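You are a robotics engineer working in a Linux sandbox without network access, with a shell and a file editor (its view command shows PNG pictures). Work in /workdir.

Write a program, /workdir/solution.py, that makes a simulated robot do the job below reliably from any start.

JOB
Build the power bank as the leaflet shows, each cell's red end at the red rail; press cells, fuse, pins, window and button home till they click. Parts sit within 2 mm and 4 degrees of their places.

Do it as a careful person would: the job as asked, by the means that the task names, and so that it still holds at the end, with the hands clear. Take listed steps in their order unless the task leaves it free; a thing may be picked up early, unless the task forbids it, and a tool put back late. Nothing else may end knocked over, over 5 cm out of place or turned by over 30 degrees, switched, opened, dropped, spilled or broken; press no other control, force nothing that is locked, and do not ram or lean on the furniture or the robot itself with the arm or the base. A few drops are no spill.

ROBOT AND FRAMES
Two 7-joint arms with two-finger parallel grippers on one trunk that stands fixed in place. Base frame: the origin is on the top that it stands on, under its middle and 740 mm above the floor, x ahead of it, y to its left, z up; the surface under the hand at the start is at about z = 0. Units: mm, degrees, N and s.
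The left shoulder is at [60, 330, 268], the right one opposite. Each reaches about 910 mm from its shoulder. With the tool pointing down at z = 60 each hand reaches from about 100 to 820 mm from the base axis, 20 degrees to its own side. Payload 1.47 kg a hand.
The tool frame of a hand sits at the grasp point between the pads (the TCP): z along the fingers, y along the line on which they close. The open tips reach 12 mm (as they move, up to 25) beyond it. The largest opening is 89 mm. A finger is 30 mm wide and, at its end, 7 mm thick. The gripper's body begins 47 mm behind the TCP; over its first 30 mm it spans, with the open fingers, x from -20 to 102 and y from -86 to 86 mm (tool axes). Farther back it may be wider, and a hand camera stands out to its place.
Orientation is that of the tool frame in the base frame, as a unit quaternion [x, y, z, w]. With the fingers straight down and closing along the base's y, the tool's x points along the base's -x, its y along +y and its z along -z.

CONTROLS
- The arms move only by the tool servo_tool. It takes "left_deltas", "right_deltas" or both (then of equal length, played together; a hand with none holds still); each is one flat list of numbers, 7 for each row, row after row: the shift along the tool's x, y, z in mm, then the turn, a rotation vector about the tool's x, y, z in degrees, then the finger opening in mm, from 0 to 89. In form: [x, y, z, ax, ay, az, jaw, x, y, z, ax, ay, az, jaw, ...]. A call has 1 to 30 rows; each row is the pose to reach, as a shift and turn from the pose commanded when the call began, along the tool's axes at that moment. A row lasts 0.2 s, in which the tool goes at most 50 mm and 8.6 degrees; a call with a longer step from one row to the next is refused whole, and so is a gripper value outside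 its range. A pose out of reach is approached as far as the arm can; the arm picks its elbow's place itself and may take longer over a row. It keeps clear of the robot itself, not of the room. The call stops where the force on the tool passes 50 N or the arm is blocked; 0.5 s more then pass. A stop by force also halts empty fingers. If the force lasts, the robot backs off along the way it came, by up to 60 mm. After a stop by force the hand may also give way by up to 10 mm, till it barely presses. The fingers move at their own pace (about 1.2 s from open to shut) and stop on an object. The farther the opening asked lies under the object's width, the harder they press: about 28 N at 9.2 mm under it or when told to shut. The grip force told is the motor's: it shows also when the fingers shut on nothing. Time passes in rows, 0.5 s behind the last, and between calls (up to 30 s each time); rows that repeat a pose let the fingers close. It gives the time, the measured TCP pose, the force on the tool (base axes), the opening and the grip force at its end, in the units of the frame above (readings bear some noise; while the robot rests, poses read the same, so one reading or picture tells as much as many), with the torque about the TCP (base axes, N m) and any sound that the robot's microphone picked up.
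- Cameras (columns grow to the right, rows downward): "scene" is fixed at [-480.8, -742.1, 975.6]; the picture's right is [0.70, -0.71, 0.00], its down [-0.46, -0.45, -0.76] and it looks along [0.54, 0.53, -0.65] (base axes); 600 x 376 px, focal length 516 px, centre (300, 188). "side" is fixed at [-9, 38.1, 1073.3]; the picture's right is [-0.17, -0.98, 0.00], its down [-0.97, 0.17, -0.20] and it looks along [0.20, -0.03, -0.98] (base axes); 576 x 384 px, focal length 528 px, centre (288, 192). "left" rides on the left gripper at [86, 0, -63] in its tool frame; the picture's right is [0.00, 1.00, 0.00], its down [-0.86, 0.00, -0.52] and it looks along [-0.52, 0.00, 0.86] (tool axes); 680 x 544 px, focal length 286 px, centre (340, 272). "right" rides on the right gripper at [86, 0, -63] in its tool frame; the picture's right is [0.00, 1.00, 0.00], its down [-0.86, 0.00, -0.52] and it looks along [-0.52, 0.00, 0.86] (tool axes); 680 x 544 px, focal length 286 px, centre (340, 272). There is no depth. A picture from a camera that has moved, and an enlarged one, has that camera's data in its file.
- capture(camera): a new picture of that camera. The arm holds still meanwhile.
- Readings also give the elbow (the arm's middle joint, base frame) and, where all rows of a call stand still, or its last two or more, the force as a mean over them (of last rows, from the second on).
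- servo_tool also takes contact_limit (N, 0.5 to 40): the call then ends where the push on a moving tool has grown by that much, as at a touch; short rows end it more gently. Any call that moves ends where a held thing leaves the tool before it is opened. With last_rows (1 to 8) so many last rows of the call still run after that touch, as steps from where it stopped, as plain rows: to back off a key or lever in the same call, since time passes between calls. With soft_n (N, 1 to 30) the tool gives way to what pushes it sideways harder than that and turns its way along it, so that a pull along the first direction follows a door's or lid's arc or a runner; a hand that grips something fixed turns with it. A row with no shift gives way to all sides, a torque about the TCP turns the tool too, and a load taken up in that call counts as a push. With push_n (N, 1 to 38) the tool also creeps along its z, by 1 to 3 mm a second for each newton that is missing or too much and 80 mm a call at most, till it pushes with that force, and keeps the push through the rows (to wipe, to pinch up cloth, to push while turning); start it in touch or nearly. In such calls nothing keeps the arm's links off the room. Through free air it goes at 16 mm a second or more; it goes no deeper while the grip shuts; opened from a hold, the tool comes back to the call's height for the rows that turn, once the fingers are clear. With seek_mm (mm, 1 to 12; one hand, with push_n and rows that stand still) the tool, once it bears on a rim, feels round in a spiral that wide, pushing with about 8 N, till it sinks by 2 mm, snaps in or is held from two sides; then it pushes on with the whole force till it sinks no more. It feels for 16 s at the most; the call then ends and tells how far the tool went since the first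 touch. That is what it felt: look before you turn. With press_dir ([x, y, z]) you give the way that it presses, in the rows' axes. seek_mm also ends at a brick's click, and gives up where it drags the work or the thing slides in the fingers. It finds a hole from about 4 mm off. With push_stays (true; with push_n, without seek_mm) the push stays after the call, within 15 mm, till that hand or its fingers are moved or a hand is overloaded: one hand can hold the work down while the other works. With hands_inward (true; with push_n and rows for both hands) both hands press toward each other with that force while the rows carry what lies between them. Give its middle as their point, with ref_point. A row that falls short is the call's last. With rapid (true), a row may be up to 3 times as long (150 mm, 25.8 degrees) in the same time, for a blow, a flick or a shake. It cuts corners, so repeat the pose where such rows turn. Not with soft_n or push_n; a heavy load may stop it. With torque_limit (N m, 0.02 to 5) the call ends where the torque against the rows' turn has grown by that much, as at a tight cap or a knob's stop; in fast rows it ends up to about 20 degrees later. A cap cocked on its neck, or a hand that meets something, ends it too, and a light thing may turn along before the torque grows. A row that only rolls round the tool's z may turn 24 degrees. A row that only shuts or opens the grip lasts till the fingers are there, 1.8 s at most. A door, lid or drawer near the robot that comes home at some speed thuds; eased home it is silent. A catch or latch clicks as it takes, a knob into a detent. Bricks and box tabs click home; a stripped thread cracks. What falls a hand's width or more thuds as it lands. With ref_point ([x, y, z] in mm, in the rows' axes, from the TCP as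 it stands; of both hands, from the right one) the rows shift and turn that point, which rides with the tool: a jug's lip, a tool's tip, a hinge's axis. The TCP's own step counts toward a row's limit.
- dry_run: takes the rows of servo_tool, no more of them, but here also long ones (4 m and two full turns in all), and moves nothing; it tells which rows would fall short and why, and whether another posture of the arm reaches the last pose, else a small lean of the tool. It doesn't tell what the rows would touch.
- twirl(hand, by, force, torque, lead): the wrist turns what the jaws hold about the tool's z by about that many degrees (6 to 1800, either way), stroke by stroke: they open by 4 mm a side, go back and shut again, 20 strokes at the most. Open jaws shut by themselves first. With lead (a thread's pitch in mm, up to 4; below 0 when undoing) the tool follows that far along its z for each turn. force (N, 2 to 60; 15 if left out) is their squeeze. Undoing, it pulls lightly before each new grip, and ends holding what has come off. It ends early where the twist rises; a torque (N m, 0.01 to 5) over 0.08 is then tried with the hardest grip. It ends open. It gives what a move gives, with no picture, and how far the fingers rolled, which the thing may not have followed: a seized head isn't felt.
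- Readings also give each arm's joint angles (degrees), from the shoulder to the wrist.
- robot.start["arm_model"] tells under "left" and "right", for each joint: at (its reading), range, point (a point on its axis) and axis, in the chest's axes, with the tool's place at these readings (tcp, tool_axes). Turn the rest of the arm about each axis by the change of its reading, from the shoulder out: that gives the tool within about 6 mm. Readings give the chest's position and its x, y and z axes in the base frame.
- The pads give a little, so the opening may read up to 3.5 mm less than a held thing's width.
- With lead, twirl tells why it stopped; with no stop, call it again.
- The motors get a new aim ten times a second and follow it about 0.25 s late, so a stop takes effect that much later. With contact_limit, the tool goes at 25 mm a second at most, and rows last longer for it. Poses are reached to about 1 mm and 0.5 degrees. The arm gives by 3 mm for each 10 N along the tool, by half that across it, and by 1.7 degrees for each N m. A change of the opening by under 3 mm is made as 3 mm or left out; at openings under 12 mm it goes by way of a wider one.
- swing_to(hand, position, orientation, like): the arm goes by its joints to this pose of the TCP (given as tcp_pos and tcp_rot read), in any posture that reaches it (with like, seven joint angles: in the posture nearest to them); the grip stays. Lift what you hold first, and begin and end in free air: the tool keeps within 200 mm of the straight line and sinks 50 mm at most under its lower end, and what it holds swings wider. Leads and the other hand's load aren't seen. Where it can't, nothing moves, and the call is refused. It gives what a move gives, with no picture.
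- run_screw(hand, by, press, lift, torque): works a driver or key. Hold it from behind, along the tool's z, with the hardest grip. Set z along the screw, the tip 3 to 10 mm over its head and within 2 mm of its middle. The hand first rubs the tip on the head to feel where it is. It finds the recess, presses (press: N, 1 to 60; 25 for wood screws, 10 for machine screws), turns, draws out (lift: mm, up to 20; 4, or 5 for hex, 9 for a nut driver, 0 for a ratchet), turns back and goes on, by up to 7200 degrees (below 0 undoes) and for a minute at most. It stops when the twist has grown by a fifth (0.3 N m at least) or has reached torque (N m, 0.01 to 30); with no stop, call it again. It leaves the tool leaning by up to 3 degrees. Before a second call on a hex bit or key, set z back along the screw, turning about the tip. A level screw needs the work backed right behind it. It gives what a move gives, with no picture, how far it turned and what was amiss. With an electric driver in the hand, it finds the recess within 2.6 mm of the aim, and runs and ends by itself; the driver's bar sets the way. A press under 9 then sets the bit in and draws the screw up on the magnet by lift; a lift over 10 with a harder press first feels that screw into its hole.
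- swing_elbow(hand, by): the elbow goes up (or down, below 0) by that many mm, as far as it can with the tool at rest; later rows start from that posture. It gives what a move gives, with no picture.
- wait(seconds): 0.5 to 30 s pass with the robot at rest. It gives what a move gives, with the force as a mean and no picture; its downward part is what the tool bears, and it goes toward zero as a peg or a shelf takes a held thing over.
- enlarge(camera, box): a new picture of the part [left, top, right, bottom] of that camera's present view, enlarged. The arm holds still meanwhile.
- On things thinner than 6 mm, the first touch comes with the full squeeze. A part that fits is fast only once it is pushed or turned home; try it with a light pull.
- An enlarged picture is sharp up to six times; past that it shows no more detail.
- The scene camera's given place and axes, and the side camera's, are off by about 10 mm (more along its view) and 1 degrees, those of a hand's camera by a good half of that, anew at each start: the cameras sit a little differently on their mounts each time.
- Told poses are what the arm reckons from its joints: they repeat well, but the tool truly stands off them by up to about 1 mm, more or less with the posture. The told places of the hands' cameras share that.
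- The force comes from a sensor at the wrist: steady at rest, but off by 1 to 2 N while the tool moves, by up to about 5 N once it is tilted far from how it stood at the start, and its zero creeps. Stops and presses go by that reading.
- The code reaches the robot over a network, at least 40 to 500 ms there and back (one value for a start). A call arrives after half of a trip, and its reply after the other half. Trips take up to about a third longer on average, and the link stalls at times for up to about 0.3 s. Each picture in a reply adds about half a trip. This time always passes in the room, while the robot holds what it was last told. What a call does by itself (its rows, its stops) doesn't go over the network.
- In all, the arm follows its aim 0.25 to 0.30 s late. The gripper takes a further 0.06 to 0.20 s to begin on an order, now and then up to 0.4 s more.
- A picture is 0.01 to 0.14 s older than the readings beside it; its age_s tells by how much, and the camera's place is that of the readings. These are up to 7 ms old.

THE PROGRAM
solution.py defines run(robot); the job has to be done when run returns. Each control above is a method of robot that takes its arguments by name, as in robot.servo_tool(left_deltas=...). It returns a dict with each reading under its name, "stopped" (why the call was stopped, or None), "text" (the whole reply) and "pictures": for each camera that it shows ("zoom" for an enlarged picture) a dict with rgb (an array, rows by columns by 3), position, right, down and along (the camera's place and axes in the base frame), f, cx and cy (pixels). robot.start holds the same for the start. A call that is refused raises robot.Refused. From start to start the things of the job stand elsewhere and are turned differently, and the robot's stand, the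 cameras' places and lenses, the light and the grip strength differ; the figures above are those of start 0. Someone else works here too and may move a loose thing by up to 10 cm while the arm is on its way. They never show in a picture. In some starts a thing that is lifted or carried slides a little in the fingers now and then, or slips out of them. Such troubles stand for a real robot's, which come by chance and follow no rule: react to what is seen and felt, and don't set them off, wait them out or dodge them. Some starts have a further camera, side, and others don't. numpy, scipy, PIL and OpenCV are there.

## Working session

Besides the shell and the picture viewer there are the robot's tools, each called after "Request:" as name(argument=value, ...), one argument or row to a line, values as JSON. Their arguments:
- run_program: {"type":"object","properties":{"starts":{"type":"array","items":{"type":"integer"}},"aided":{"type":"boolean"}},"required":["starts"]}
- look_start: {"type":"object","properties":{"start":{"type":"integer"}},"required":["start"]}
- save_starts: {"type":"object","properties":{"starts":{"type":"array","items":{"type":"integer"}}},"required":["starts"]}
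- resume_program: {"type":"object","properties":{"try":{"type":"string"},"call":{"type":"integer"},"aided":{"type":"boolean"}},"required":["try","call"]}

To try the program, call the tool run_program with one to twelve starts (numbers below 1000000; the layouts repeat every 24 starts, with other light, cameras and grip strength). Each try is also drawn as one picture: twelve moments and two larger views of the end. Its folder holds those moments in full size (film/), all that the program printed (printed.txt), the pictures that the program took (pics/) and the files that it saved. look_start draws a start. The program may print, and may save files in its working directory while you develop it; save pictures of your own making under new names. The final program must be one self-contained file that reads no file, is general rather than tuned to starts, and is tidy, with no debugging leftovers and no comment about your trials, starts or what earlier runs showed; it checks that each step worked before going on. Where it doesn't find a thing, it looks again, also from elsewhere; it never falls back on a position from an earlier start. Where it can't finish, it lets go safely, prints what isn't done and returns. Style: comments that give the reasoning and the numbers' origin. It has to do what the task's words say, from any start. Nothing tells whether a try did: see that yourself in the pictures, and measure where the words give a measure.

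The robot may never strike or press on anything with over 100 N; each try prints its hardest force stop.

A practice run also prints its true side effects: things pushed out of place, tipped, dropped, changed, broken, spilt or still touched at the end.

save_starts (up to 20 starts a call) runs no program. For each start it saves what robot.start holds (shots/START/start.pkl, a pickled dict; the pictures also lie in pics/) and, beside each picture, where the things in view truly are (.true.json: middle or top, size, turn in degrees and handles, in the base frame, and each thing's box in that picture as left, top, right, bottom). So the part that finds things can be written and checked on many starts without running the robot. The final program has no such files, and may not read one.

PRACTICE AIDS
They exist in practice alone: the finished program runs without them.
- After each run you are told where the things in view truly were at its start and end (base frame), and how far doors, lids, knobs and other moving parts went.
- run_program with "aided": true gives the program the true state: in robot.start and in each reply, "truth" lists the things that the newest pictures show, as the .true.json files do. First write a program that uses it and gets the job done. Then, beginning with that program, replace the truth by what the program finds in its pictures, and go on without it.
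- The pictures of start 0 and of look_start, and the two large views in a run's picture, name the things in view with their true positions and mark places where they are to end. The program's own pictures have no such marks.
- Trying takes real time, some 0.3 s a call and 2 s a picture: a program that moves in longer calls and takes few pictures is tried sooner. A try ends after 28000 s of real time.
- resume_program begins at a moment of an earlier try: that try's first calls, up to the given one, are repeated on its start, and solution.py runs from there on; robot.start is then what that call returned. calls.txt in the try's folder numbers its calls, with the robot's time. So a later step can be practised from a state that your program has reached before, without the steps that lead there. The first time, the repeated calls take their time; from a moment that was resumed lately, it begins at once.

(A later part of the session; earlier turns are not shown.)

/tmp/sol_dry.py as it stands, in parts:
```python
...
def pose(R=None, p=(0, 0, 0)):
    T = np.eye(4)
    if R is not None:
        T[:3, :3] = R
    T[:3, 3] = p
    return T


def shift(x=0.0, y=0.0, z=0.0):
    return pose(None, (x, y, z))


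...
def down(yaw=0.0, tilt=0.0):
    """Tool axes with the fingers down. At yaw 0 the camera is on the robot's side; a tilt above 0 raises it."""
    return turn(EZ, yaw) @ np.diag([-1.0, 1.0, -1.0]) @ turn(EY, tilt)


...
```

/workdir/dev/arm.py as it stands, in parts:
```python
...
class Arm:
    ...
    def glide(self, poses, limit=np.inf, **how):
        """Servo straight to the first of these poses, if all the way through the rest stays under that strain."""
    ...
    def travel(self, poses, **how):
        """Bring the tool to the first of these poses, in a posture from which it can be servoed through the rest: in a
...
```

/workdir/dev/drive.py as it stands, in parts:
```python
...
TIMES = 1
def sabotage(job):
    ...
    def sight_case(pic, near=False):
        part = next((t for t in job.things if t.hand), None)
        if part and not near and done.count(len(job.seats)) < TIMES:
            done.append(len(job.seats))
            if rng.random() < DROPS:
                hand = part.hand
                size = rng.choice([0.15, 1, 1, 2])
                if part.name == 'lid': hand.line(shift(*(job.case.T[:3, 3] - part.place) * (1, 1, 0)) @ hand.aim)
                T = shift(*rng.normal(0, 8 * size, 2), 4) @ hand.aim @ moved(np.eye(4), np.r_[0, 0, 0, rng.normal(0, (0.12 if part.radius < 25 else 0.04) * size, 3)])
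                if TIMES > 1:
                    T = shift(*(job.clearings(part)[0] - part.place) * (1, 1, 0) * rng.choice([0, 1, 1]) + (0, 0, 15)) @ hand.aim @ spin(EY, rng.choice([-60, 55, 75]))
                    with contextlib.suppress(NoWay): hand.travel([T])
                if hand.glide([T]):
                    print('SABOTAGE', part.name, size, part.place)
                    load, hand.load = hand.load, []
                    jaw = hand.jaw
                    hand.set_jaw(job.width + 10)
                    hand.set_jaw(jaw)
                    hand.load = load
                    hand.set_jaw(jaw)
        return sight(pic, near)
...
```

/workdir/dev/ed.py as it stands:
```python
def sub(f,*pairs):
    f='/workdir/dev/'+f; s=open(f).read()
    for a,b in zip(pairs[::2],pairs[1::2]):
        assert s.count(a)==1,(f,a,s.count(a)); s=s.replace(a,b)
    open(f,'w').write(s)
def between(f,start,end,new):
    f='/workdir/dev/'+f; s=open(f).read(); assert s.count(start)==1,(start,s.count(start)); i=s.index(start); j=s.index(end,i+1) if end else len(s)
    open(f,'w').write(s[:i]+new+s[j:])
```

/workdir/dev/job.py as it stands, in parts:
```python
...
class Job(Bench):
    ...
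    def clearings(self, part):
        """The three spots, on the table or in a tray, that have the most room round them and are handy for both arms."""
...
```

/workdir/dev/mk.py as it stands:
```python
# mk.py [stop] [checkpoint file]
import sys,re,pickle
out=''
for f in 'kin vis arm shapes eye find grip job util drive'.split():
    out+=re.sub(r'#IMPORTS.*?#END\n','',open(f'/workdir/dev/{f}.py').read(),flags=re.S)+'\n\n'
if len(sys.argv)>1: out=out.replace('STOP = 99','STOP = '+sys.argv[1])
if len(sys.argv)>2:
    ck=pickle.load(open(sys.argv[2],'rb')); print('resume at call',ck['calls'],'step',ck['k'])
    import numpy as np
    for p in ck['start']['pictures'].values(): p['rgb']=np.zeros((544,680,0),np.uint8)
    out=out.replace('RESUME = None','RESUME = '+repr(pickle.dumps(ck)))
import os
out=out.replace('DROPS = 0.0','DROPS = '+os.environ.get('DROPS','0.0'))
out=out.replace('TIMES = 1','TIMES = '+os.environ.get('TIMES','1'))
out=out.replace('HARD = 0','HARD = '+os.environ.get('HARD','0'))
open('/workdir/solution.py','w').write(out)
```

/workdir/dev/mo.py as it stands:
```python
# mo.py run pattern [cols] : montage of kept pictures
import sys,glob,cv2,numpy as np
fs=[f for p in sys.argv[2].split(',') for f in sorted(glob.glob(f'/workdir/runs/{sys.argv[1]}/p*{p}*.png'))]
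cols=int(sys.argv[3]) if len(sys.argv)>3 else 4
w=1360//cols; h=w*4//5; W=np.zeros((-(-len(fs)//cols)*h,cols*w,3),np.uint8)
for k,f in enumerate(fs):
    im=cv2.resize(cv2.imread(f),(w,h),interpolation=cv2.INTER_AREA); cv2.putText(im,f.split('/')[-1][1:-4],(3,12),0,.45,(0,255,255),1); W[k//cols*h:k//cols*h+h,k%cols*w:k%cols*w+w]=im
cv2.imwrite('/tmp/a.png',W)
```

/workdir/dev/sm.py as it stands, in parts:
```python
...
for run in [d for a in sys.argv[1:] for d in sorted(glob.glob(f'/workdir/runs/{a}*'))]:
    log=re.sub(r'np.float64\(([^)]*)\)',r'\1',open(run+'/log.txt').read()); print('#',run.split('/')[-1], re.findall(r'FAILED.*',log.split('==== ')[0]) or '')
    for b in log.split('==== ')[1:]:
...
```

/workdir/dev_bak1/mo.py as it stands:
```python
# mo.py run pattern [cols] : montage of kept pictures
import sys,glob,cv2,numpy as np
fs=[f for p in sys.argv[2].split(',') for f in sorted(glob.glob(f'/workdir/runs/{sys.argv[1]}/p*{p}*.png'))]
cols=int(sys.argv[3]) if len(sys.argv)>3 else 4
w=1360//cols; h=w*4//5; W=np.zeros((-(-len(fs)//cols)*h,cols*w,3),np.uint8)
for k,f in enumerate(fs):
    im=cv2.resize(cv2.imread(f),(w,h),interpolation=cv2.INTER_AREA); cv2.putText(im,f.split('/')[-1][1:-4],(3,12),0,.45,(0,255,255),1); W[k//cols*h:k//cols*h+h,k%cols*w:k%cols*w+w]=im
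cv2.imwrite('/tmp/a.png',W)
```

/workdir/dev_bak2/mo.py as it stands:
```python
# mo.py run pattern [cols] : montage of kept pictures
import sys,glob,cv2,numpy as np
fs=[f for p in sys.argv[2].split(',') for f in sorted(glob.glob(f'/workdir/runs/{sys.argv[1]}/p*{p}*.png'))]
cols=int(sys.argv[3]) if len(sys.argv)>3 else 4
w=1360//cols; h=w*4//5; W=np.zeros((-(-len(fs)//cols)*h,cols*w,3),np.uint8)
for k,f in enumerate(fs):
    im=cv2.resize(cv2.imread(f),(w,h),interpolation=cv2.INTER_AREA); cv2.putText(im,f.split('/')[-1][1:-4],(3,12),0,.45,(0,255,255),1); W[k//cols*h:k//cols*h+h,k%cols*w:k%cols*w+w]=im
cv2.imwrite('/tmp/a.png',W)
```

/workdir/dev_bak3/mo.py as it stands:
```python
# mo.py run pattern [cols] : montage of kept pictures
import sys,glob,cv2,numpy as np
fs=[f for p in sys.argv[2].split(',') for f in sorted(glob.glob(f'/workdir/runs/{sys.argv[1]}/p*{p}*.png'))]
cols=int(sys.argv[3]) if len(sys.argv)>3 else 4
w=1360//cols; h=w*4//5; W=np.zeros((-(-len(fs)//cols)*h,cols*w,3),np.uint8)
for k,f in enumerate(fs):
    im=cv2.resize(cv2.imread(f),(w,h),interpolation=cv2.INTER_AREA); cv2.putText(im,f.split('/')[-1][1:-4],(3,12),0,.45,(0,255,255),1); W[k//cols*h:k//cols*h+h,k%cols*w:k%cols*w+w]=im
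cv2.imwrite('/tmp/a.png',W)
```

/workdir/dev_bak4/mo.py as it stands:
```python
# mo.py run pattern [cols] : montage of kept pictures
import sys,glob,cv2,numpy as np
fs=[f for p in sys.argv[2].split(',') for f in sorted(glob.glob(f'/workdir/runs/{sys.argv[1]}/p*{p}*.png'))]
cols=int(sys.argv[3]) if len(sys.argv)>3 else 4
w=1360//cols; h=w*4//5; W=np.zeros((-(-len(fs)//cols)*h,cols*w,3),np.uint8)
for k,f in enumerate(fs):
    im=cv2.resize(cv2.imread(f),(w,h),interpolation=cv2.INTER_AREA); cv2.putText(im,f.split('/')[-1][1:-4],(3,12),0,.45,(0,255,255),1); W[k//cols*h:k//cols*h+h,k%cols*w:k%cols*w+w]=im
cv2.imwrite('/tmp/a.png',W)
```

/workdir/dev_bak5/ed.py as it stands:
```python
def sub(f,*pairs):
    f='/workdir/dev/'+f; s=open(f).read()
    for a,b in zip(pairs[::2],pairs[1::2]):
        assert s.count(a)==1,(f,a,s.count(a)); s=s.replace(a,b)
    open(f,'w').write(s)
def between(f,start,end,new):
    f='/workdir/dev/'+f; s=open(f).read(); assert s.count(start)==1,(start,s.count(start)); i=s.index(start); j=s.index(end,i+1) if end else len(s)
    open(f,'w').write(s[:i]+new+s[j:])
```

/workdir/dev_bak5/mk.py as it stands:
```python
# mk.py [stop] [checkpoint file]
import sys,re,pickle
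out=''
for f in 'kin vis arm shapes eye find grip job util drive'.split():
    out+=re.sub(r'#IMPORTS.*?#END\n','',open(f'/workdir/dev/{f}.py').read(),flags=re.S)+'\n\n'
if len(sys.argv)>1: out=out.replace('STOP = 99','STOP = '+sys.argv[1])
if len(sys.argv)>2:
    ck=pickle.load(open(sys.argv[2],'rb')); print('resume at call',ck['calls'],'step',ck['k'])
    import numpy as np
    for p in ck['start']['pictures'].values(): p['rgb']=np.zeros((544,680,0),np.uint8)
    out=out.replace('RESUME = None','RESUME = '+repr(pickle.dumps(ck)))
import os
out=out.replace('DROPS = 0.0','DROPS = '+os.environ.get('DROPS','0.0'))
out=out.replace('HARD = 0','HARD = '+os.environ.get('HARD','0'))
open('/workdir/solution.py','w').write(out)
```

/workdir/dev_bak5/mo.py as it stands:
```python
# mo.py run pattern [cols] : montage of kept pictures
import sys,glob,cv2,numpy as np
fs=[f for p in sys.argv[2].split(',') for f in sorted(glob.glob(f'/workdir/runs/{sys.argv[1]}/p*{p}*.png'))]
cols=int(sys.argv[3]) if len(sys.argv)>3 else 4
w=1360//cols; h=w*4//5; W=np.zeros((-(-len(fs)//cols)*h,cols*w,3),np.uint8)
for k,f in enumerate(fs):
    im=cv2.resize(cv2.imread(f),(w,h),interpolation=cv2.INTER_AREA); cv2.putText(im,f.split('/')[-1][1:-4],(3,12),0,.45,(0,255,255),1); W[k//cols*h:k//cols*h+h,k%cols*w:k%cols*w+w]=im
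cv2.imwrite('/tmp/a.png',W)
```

Request:
resume_program(
  try="043_start45",
  call=959,
)

```text
start 45: the program ran to its end; ended at 1776 s after 196 calls; force stops 0; side effects: none; picture: runs/044_start45/film.png
truly, at the start (base frame, mm): power bank case middle [226.0, -76.0, 13.0], turned -91.0 degrees; socket board middle [179.0, 389.0, 8.0], turned 58.0 degrees; torch module middle [309.0, 358.0, 8.0], turned 98.0 degrees; cell pad middle [228.0, -312.0, 14.0], turned -90.0 degrees; cell pad middle [183.0, -312.0, 14.0], turned -90.0 degrees; power bank lid middle [310.0, -312.0, 18.0], turned -90.0 degrees; flat fuse middle [233.0, 125.0, 7.0], turned -161.0 degrees; round cell middle [213.0, 334.0, 9.0], turned 70.0 degrees; round cell middle [313.0, 239.0, 14.0], turned 90.0 degrees; round cell middle [313.0, 203.0, 14.0], turned -90.0 degrees; round cell middle [313.0, 167.0, 14.0], turned -90.0 degrees; round cell middle [313.0, 131.0, 14.0], turned 90.0 degrees; round cell middle [329.0, 76.0, 13.0], turned 87.0 degrees; corner pin middle [238.0, 189.0, 11.0], turned 161.0 degrees; corner pin middle [344.0, 294.0, 11.0], turned -175.0 degrees; corner pin middle [230.0, 275.0, 11.0], turned -54.0 degrees
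truly, at the end (base frame, mm): power bank case middle [222.0, -65.0, 13.0], turned -92.0 degrees; socket board middle [202.0, -132.0, 11.0], turned -92.0 degrees; torch module middle [244.0, -134.0, 11.0], turned -92.0 degrees; cell pad middle [243.0, -50.0, 25.0], turned 88.0 degrees; cell pad middle [203.0, -47.0, 25.0], turned -92.0 degrees; power bank lid middle [222.0, -65.0, 26.0], turned -92.0 degrees; flat fuse middle [227.0, -134.0, 14.0], turned 88.0 degrees; round cell middle [225.0, 7.0, 13.0], turned -93.0 degrees; round cell middle [220.0, -104.0, 12.0], turned -91.0 degrees; round cell middle [224.0, -16.0, 13.0], turned -91.0 degrees; round cell middle [222.0, -60.0, 13.0], turned -92.0 degrees; round cell middle [221.0, -82.0, 12.0], turned -91.0 degrees; round cell middle [223.0, -38.0, 13.0], turned -93.0 degrees; corner pin middle [253.0, 30.0, 16.0], turned -105.0 degrees; corner pin middle [246.0, -163.0, 15.0], turned -123.0 degrees; corner pin middle [197.0, 32.0, 16.0], turned -104.0 degrees
```

```bash
cd /workdir; grep -E "====|SABO|SLIPP|FAILED|fallen|inspect|proceed|home|set |IN SEAT|Trace|Error|!!" runs/044_start45/log.txt | cut -c1-230; ls runs/044_start45/*.png | wc -l
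```

```text
==== 16 window call 959 clock 1452 real 565 cpu 3 rss 116
inspect window 0.85 [196.46  92.06  12.79] [196.35  92.28  13.01] up [ 0. -0.  1.]
proceed install 4.8
   !! 987 servo_tool ['heard: snap'] None
set window nudge (0, 0) drop 0.0 over [ 0.34  0.51 -0.08]
home window 0.84 [-0.11 -0.59 -0.64  1.5   0.06 -0.3 ] p006
==== 17 button call 993 clock 1498 real 595 cpu 9 rss 126
inspect button 0.91 [153.11 108.33  10.66] [153.3  108.56  10.45] up [-0. -0.  1.]
proceed install 5.4
SABOTAGE button 2.0 [311.07  21.6  104.19]
SLIPPED the right hand has lost its part 1024
fallen button [311.27  21.4   15.  ] [(0.74, [315.0, 39.0, 7.0], np.True_), (0.66, [313.0, 39.0, 5.0], np.True_), (0.63, [315.0, 39.0, 3.0], np.True_), (0.63, [315.0, 39.0, 3.0], np.True_)] p011
inspect button 0.84 [314.91  39.24   7.27] [314.15  39.65   6.57] up [-0.  0. -1.]
proceed hand_over 26.1
proceed install 4.4
SABOTAGE button 0.15 [331.92  -2.49 101.52]
SLIPPED the left hand has lost its part 1083
fallen button [331.95  -2.01  15.  ] [(0.89, [269.0, 40.0, 8.0], np.True_), (0.88, [269.0, 40.0, 8.0], np.True_), (0.87, [269.0, 40.0, 8.0], np.True_), (0.86, [269.0, 40.0, 8.0], np.True_)] p020
inspect button 0.9 [269.42  39.74   8.1 ] [269.25  39.91   7.5 ] up [-0.  1. -0.]
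inspect button 0.98 [310.36   0.2    8.49] [305.78   1.92   7.51] up [-0.04  1.   -0.  ]
proceed hand_over 27.7
proceed install 3.6
   !! 1150 servo_tool ['heard: snap'] stopped in row 4 (right hand): the force on the tool changed by as much as was asked; the commanded pose now lies on the row's line, as far along as the tool got
set button nudge (0, 0) drop 0.0 over [ 0.21 -0.52  1.13]
home button 0.89 [ 0.07  0.06  0.29 -0.23 -0.19 -0.02] p033
==== 18 end call 1154 clock 1773 real 766 cpu 67 rss 142
34
```

```bash
cd /workdir/dev; cat > /tmp/e.py <<'E'
from ed import *
between('drive.py',"                if TIMES > 1:","                if hand.glide([T]):","""                if TIMES > 1:
                    for _ in range(8):
                        T = shift(*(job.clearings(part)[0] - part.place) * (1, 1, 0) + (0, 0, 5)) @ pose(down(rng.uniform(0, 360), rng.choice([55, 65, 75])), hand.aim[:3, 3])
                        with contextlib.suppress(NoWay): hand.travel([T]); break
""")
sub('drive.py',"                if hand.glide([T]):","                if TIMES > 1 or hand.glide([T]):")
E
PYTHONPATH=$PYTHONPATH:. python3 /tmp/e.py; cd ..; DROPS=1.0 TIMES=6 python3 dev/mk.py 17 runs/043_start45/ck16.pkl
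```

```text
resume at call 959 step 16
```

Request:
resume_program(
  try="043_start45",
  call=959,
)

```text
start 45: the program did not end by itself; ended at 4245 s after 991 calls; force stops 0; side effects: none; picture: runs/045_start45/film.png
truly, at the start (base frame, mm): power bank case middle [226.0, -76.0, 13.0], turned -91.0 degrees; socket board middle [179.0, 389.0, 8.0], turned 58.0 degrees; torch module middle [309.0, 358.0, 8.0], turned 98.0 degrees; cell pad middle [228.0, -312.0, 14.0], turned -90.0 degrees; cell pad middle [183.0, -312.0, 14.0], turned -90.0 degrees; power bank lid middle [310.0, -312.0, 18.0], turned -90.0 degrees; flat fuse middle [233.0, 125.0, 7.0], turned -161.0 degrees; round cell middle [213.0, 334.0, 9.0], turned 70.0 degrees; round cell middle [313.0, 239.0, 14.0], turned 90.0 degrees; round cell middle [313.0, 203.0, 14.0], turned -90.0 degrees; round cell middle [313.0, 167.0, 14.0], turned -90.0 degrees; round cell middle [313.0, 131.0, 14.0], turned 90.0 degrees; round cell middle [329.0, 76.0, 13.0], turned 87.0 degrees; corner pin middle [238.0, 189.0, 11.0], turned 161.0 degrees; corner pin middle [344.0, 294.0, 11.0], turned -175.0 degrees; corner pin middle [230.0, 275.0, 11.0], turned -54.0 degrees
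truly, at the end (base frame, mm): power bank case middle [222.0, -68.0, 13.0], turned -92.0 degrees; socket board middle [202.0, -135.0, 11.0], turned -92.0 degrees; power bank lid middle [222.0, -68.0, 26.0], turned -92.0 degrees; corner pin middle [254.0, 27.0, 16.0], turned -105.0 degrees; corner pin middle [246.0, -166.0, 15.0], turned -123.0 degrees; corner pin middle [198.0, 29.0, 16.0], turned -104.0 degrees; corner pin middle [190.0, -164.0, 16.0], turned 33.0 degrees; display window middle [333.0, 36.0, 5.0], turned 128.0 degrees; button cap middle [55.0, 237.0, 8.0], turned -70.0 degrees; blue t-shirt middle [397.0, -594.0, 46.0], its own corners (two of the hem, then the upper outer ends) [[354.0, -692.0, 2.0], [372.0, -660.0, 1.0], [436.0, -691.0, 30.0], [422.0, -690.0, 4.0]], the middle of its top edge [418.0, -535.0, 79.0], 12% lying open; lid tray middle [258.0, -312.0, 6.0], turned -90.0 degrees; folded work shirt middle [77.0, -594.0, 29.0], turned -89.0 degrees; folded work shirt middle [83.0, -590.0, 9.0], turned -91.0 degrees; cell tray middle [298.0, 157.0, 14.0], turned -98.0 degrees
```

```bash
cd /workdir; grep -E "====|SABO|SLIPP|FAILED|fallen|inspect|settle|proceed|home|set |IN SEAT|Trace|Error|!!" runs/045_start45/log.txt | sed 's/np.float64//g; s/np.True_//g' | cut -c1-200; python3 dev/mo.py 045_start45 look_window,give_window 6
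```

```text
==== 16 window call 959 clock 1452 real 2 cpu 3 rss 115
settle window 2 [(0.85), (0.85), (0.71), (0.71), (0.71), (0.84), (0.84), (0.84)]
inspect window 0.85 [196.46  92.06  12.79] [196.22  92.37  12.97] up [ 0. -0.  1.]
proceed install 5.2
SABOTAGE window 1.0 [317.26 -21.53  93.69]
SLIPPED the left hand has lost its part 983
fallen window [318.01 -22.1   15.  ] [(0.29, [310.0, -53.0, 11.0], ), (0.27, [312.0, -59.0, 12.0], ), (0.26, [314.0, -72.0, 14.0], ), (0.25, [320.0, -55.0, 5.0], )] p005
settle window 2 [(0.36), (0.38), (0.48), (0.46), (0.49)]
fallen window [309.6  -81.66   2.79] [(0.79, [311.0, -80.0, 5.0], ), (0.79, [311.0, -80.0, 5.0], ), (0.79, [311.0, -80.0, 4.0], ), (0.78, [311.0, -80.0, 4.0], )] p011
inspect window 0.79 [309.6  -81.66   2.79] [310.82 -80.13   4.52] up [ 0.    0.01 -1.  ]
settle window 2 [(0.74), (0.43), (0.8), (0.8), (0.8)]
inspect window 0.8 [310.65 -41.3    4.52] [311.25 -43.9    4.63] up [ 0.  0. -1.]
settle window 2 [(0.7), (0.42), (0.75), (0.75), (0.75)]
inspect window 0.75 [310.66  -4.53   4.26] [313.65  -7.56   4.46] up [ 0.  0. -1.]
proceed put_down 50.0
settle window 2 [(0.1), (0.16), (0.17), (0.76), (0.77)]
inspect window 0.77 [320.13   0.27  23.3 ] [319.58  -0.89  11.85] up [-1.  0. -0.]
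proceed install 19.1
SABOTAGE window 0.15 [330.77 -30.74 107.53]
   !! 1092 servo_tool ['heard: thud'] None
SLIPPED the left hand has lost its part 1094
fallen window [330.11 -31.25  15.  ] [(0.6, [325.0, -12.0, 7.0], ), (0.58, [325.0, -12.0, 7.0], ), (0.43, [322.0, -14.0, 13.0], ), (0.4, [321.0, -8.0, 9.0], )] p024
settle window 2 [(0.5), (0.31), (0.64), (0.65), (0.65)]
fallen window [324.97 -11.56   7.33] [(0.31, [324.0, -11.0, 2.0], ), (0.31, [324.0, -12.0, 2.0], ), (0.31, [324.0, -11.0, 2.0], ), (0.28, [321.0, -31.0, 3.0], )] p026
inspect window 0.65 [324.97 -11.56   7.33] [323.47 -11.78   4.77] up [ 0.  0. -1.]
settle window 2 [(0.34), (0.3), (0.62), (0.62), (0.62)]
fallen window [323.78  15.22   4.88] [(0.34, [320.0, 43.0, 3.0], ), (0.3, [327.0, 13.0, 3.0], ), (0.3, [327.0, 13.0, 3.0], ), (0.3, [327.0, 13.0, 3.0], )] p029
inspect window 0.62 [323.78  15.22   4.88] [326.28  12.44   4.77] up [ 0.  0. -1.]
settle window 2 [(0.69), (0.4), (0.8), (0.8), (0.79)]
inspect window 0.8 [334.47  25.27   4.79] [330.6   24.27   4.86] up [-0.  0. -1.]
settle window 2 [(0.49), (0.4), (0.86), (0.52), (0.86)]
inspect window 0.86 [304.06  24.14   4.59] [307.18  28.05   4.4 ] up [-0.  0. -1.]
settle window 2 [(0.51), (0.33), (0.63), (0.56), (0.56)]
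fallen window [315.08  15.24   4.48] [(0.52, [314.0, 17.0, 6.0], ), (0.52, [314.0, 17.0, 6.0], ), (0.52, [314.0, 17.0, 6.0], ), (0.36, [312.0, 16.0, 1.0], )] p038
inspect window 0.63 [315.08  15.24   4.48] [313.9   17.44   4.87] up [ 0.  0. -1.]
settle window 2 [(0.65), (0.35), (0.71), (0.71), (0.62)]
inspect window 0.71 [299.25  24.24   4.8 ] [301.1   22.87   4.9 ] up [ 0.  0. -1.]
settle window 2 [(0.77), (0.48), (0.82), (0.77), (0.73)]
inspect window 0.82 [314.25  15.36   4.7 ] [311.99  17.48   4.51] up [-0.  0. -1.]
settle window 2 [(0.72), (0.41), (0.79), (0.79), (0.79)]
inspect window 0.79 [319.38   4.6    4.08] [317.7    7.18   4.76] up [-0. -0. -1.]
settle window 2 [(0.42), (0.41), (0.66), (0.59), (0.87)]
inspect window 0.87 [317.4   21.71   4.6 ] [318.27  17.59   4.53] up [ 0.  0. -1.]
settle window 2 [(0.77), (0.41), (0.85), (0.85), (0.85)]
inspect window 0.85 [304.99  25.18   4.3 ] [307.4   24.27   4.4 ] up [-0.  0. -1.]
settle window 2 [(0.79), (0.37), (0.85), (0.85), (0.85)]
inspect window 0.85 [320.59  16.17   3.91] [318.31  18.04   4.72] up [-0. -0. -1.]
settle window 2 [(0.5), (0.35), (0.56), (0.56), (0.44)]
fallen window [317.78   2.91   4.86] [(0.35, [321.0, 7.0, 2.0], ), (0.35, [321.0, 7.0, 2.0], ), (0.34, [321.0, 7.0, 3.0], ), (0.34, [321.0, 7.0, 3.0], )] p059
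inspect window 0.56 [317.78   2.91   4.86] [320.77   7.01   4.94] up [ 0.  0. -1.]
FAILED the window is not where it was 1292
settle window 2 [(0.33), (0.38), (0.4), (0.47), (0.51)]
fallen window [318.68   4.52   3.36] [(0.81, [321.0, 7.0, 4.0], ), (0.81, [321.0, 7.0, 4.0], ), (0.81, [321.0, 7.0, 4.0], ), (0.45, [319.0, 9.0, 12.0], )] p065
inspect window 0.81 [318.68   4.52   3.36] [320.61   7.29   4.2 ] up [ 0.   -0.02 -1.  ]
settle window 2 [(0.79), (0.45), (0.85), (0.85), (0.85)]
inspect window 0.85 [313.52  -5.7    4.01] [315.24  -3.76   4.55] up [ 0. -0. -1.]
settle window 2 [(0.77), (0.36), (0.81), (0.82), (0.82)]
inspect window 0.82 [302.07   4.05   4.12] [304.22   2.61   4.7 ] up [ 0.  0. -1.]
settle window 2 [(0.51), (0.42), (0.78), (0.63), (0.78)]
inspect window 0.78 [316.28  10.48   4.58] [315.44   6.61   4.59] up [ 0. -0. -1.]
settle window 2 [(0.35), (0.3), (0.65), (0.45), (0.65)]
fallen window [334.73  40.34   4.53] [(0.38, [331.0, 38.0, 5.0], ), (0.35, [320.0, 47.0, 2.0], ), (0.35, [321.0, 47.0, 2.0], ), (0.34, [321.0, 47.0, 2.0], )] p077
inspect window 0.65 [334.73  40.34   4.53] [331.63  38.89   4.84] up [ 0.  0. -1.]
settle window 2 [(0.33), (0.29), (0.38), (0.3), (0.39)]
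fallen window [320.7   17.8    4.99] [(0.41, [320.0, 45.0, 3.0], ), (0.41, [316.0, 43.0, 10.0], ), (0.39, [320.0, 45.0, 3.0], ), (0.38, [320.0, 46.0, 3.0], )] p080
inspect window 0.41 [320.7   17.8    4.99] [320.24  45.27   2.76] up [-0.    0.01 -1.  ]
FAILED the window is not where it was 1409
fallen window [339.93  13.29  15.  ] [(0.56, [325.0, 28.0, 8.0], ), (0.54, [326.0, 23.0, 4.0], ), (0.53, [326.0, 23.0, 4.0], ), (0.48, [326.0, 28.0, 7.0], )] p086
fallen window [224.19 -13.56  15.  ] [(0.34, [233.0, -46.0, 49.0], ), (0.33, [233.0, -42.0, 49.0], ), (0.31, [206.0, -28.0, 42.0], ), (0.3, [212.0, -25.0, 50.0], )] p088
fallen window [ 219.94 -123.48   15.  ] [(0.43, [192.0, -142.0, 29.0], np.False_), (0.37, [195.0, -143.0, 33.0], ), (0.35, [190.0, -142.0, 29.0], np.False_), (0.35, [190.0, -141.0, 29.0], np.False_)] 
FAILED no window is to be seen 1453
settle window 2 [(0.41), (0.41), (0.51), (0.51), (0.51)]
fallen window [324.76  23.86   3.06] [(0.47, [322.0, 44.0, 4.0], ), (0.47, [322.0, 44.0, 4.0], ), (0.47, [322.0, 44.0, 4.0], ), (0.46, [325.0, 26.0, 13.0], )] p096
inspect window 0.51 [324.76  23.86   3.06] [326.11  24.45   3.68] up [0. 0. 1.]
FAILED the window is not under the hand 1493
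settle window 2 [(0.41), (0.41), (0.49), (0.49), (0.49)]
fallen window [326.11  24.45   3.68] [(0.52, [322.0, 44.0, 4.0], ), (0.52, [322.0, 44.0, 4.0], ), (0.52, [322.0, 44.0, 4.0], ), (0.52, [327.0, 31.0, 11.0], )] p103
inspect window 0.52 [326.11  24.45   3.68] [322.15  44.12   3.77] up [-0.    0.01 -1.  ]
settle window 2 [(0.09), (0.09), (0.12), (0.12), (0.19)]
fallen window [304.67  34.79   3.96] [(0.83, [306.0, 14.0, 4.0], ), (0.83, [306.0, 14.0, 4.0], ), (0.83, [306.0, 14.0, 4.0], ), (0.83, [306.0, 14.0, 4.0], )] p106
inspect window 0.83 [304.67  34.79   3.96] [305.7   13.8    4.22] up [-0.01  0.   -1.  ]
settle window 2 [(0.82), (0.46), (0.88), (0.88), (0.88)]
inspect window 0.88 [318.92   5.64   3.76] [317.31   7.78   4.61] up [ 0. -0. -1.]
settle window 2 [(0.81), (0.46), (0.87), (0.87), (0.87)]
inspect window 0.87 [309.63  -5.93   4.27] [310.78  -3.43   4.44] up [ 0.  0. -1.]
settle window 2 [(0.55), (0.32), (0.6), (0.6), (0.6)]
fallen window [330.37  30.57   4.69] [(0.38, [321.0, 46.0, 3.0], ), (0.37, [320.0, 46.0, 2.0], ), (0.37, [320.0, 46.0, 2.0], ), (0.34, [329.0, 29.0, 3.0], )] p115
inspect window 0.6 [330.37  30.57   4.69] [329.46  28.7    4.83] up [ 0. -0. -1.]
settle window 2 [(0.8), (0.4), (0.88), (0.88), (0.88)]
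inspect window 0.88 [305.94  42.05   4.46] [308.3   41.72   4.45] up [ 0.  0. -1.]
settle window 2 [(0.75), (0.41), (0.86), (0.86), (0.86)]
inspect window 0.86 [318.87  36.3    4.15] [314.53  37.97   4.38] up [ 0.  0. -1.]
settle window 2 [(0.42), (0.41), (0.48), (0.48), (0.83)]
inspect window 0.83 [303.67  31.7    4.01] [308.95  33.56   4.34] up [ 0.  0. -1.]
settle window 2 [(0.76), (0.41), (0.88), (0.88), (0.88)]
inspect window 0.88 [303.18  43.28   4.29] [304.44  40.44   4.44] up [ 0.  0. -1.]
settle window 2 [(0.28), (0.28), (0.62), (0.53), (0.62)]
fallen window [338.83  20.73   4.2 ] [(0.32, [335.0, 24.0, 3.0], ), (0.32, [335.0, 24.0, 3.0], ), (0.32, [335.0, 24.0, 3.0], ), (0.32, [335.0, 24.0, 3.0], )] p130
inspect window 0.62 [338.83  20.73   4.2 ] [335.23  24.3    4.8 ] up [ 0. -0. -1.]
settle window 2 [(0.38), (0.35), (0.44), (0.44), (0.63)]
fallen window [350.21  24.27   4.95] [(0.35, [344.0, 25.0, 3.0], ), (0.35, [345.0, 25.0, 3.0], ), (0.34, [345.0, 25.0, 3.0], ), (0.34, [345.0, 25.0, 3.0], )] p133
inspect window 0.63 [350.21  24.27   4.95] [344.94  24.55   4.94] up [ 0. -0. -1.]
settle window 2 [(0.82), (0.44), (0.87), (0.87), (0.87)]
inspect window 0.87 [318.09  24.72   4.28] [321.4   23.89   4.55] up [ 0. -0. -1.]
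settle window 2 [(0.38), (0.43), (0.52), (0.42), (0.85)]
inspect window 0.85 [307.12   0.06   4.65] [308.83   4.45   4.5 ] up [ 0. -0. -1.]
settle window 2 [(0.83), (0.42), (0.88), (0.88), (0.88)]
inspect window 0.88 [308.47  19.27   4.79] [308.86  16.98   4.73] up [ 0. -0. -1.]
settle window 2 [(0.15), (0.45), (0.49), (0.17), (0.49)]
fallen window [342.34  36.2    4.71] [(0.45, [334.0, 36.0, 2.0], ), (0.45, [334.0, 36.0, 2.0], ), (0.45, [334.0, 36.0, 2.0], ), (0.45, [334.0, 36.0, 2.0], )] p145
inspect window 0.49 [342.34  36.2    4.71] [335.04  35.54   4.14] up [-0. -0.  1.]
FAILED the window is not where it was 1771
settle window 2 [(0.16), (0.35), (0.44), (0.34), (0.45)]
fallen window [329.47  38.8   11.38] [(0.38, [320.0, 48.0, 1.0], ), (0.38, [320.0, 48.0, 1.0], ), (0.38, [320.0, 48.0, 0.0], ), (0.38, [320.0, 47.0, 1.0], )] p151
inspect window 0.45 [329.47  38.8   11.38] [333.23  34.87   3.34] up [-0. -0.  1.]
FAILED the window is not where it was 1800
fallen window [272.79  82.73  15.  ] [(0.8, [238.0, 96.0, 8.0], ), (0.79, [238.0, 96.0, 8.0], ), (0.79, [238.0, 96.0, 8.0], ), (0.79, [238.0, 96.0, 8.0], )] p157
settle window 2 [(0.74), (0.24), (0.83), (0.83), (0.83), (0.68), (0.68), (0.68)]
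inspect window 0.83 [237.66  96.2    7.64] [238.3   95.43   8.88] up [-0. -0. -1.]
settle window 2 [(0.28), (0.24), (0.33), (0.33), (0.77), (0.27), (0.27), (0.68)]
inspect window 0.77 [250.65  94.37   9.1 ] [240.64  94.9    8.8 ] up [-0. -0. -1.]
   !! 1870 servo_tool [] stopped in row 5 (right hand): the held thing left the tool; the commanded pose is now the measured one
SLIPPED the right hand has lost its part 1870
fallen window [299.29  27.26  15.  ] [(0.62, [266.0, 71.0, 17.0], ), (0.62, [266.0, 71.0, 17.0], ), (0.62, [266.0, 71.0, 16.0], ), (0.61, [266.0, 71.0, 17.0], )] p165
settle window 2 [(0.66), (0.25), (0.28), (0.28), (0.41), (0.42), (0.42), (0.42)]
fallen window [265.65  70.9   16.58] [(0.67, [266.0, 71.0, 17.0], ), (0.67, [266.0, 71.0, 17.0], ), (0.67, [266.0, 71.0, 17.0], ), (0.66, [266.0, 71.0, 18.0], )] p167
inspect window 0.67 [265.65  70.9   16.58] [266.08  70.59  17.41] up [ 0.03  0.05 -1.  ]
settle window 2 [(-0.1), (0.08), (0.07), (0.13), (0.07), (0.07), (0.11)]
fallen window [300.36  89.57  17.76] [(0.67, [266.0, 72.0, 11.0], ), (0.65, [268.0, 77.0, 7.0], ), (0.65, [268.0, 77.0, 6.0], ), (0.65, [268.0, 77.0, 7.0], )] p170
inspect window 0.67 [300.36  89.57  17.76] [266.09  71.77  11.5 ] up [-0.68 -0.26 -0.69]
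FAILED the window is not under the hand 1904
settle window 2 [(0.79), (0.14), (0.08), (0.48), (0.61), (0.44), (0.43), (0.48)]
inspect window 0.79 [266.09  71.77  11.5 ] [265.96  70.61  17.21] up [ 0.02  0.04 -1.  ]
```

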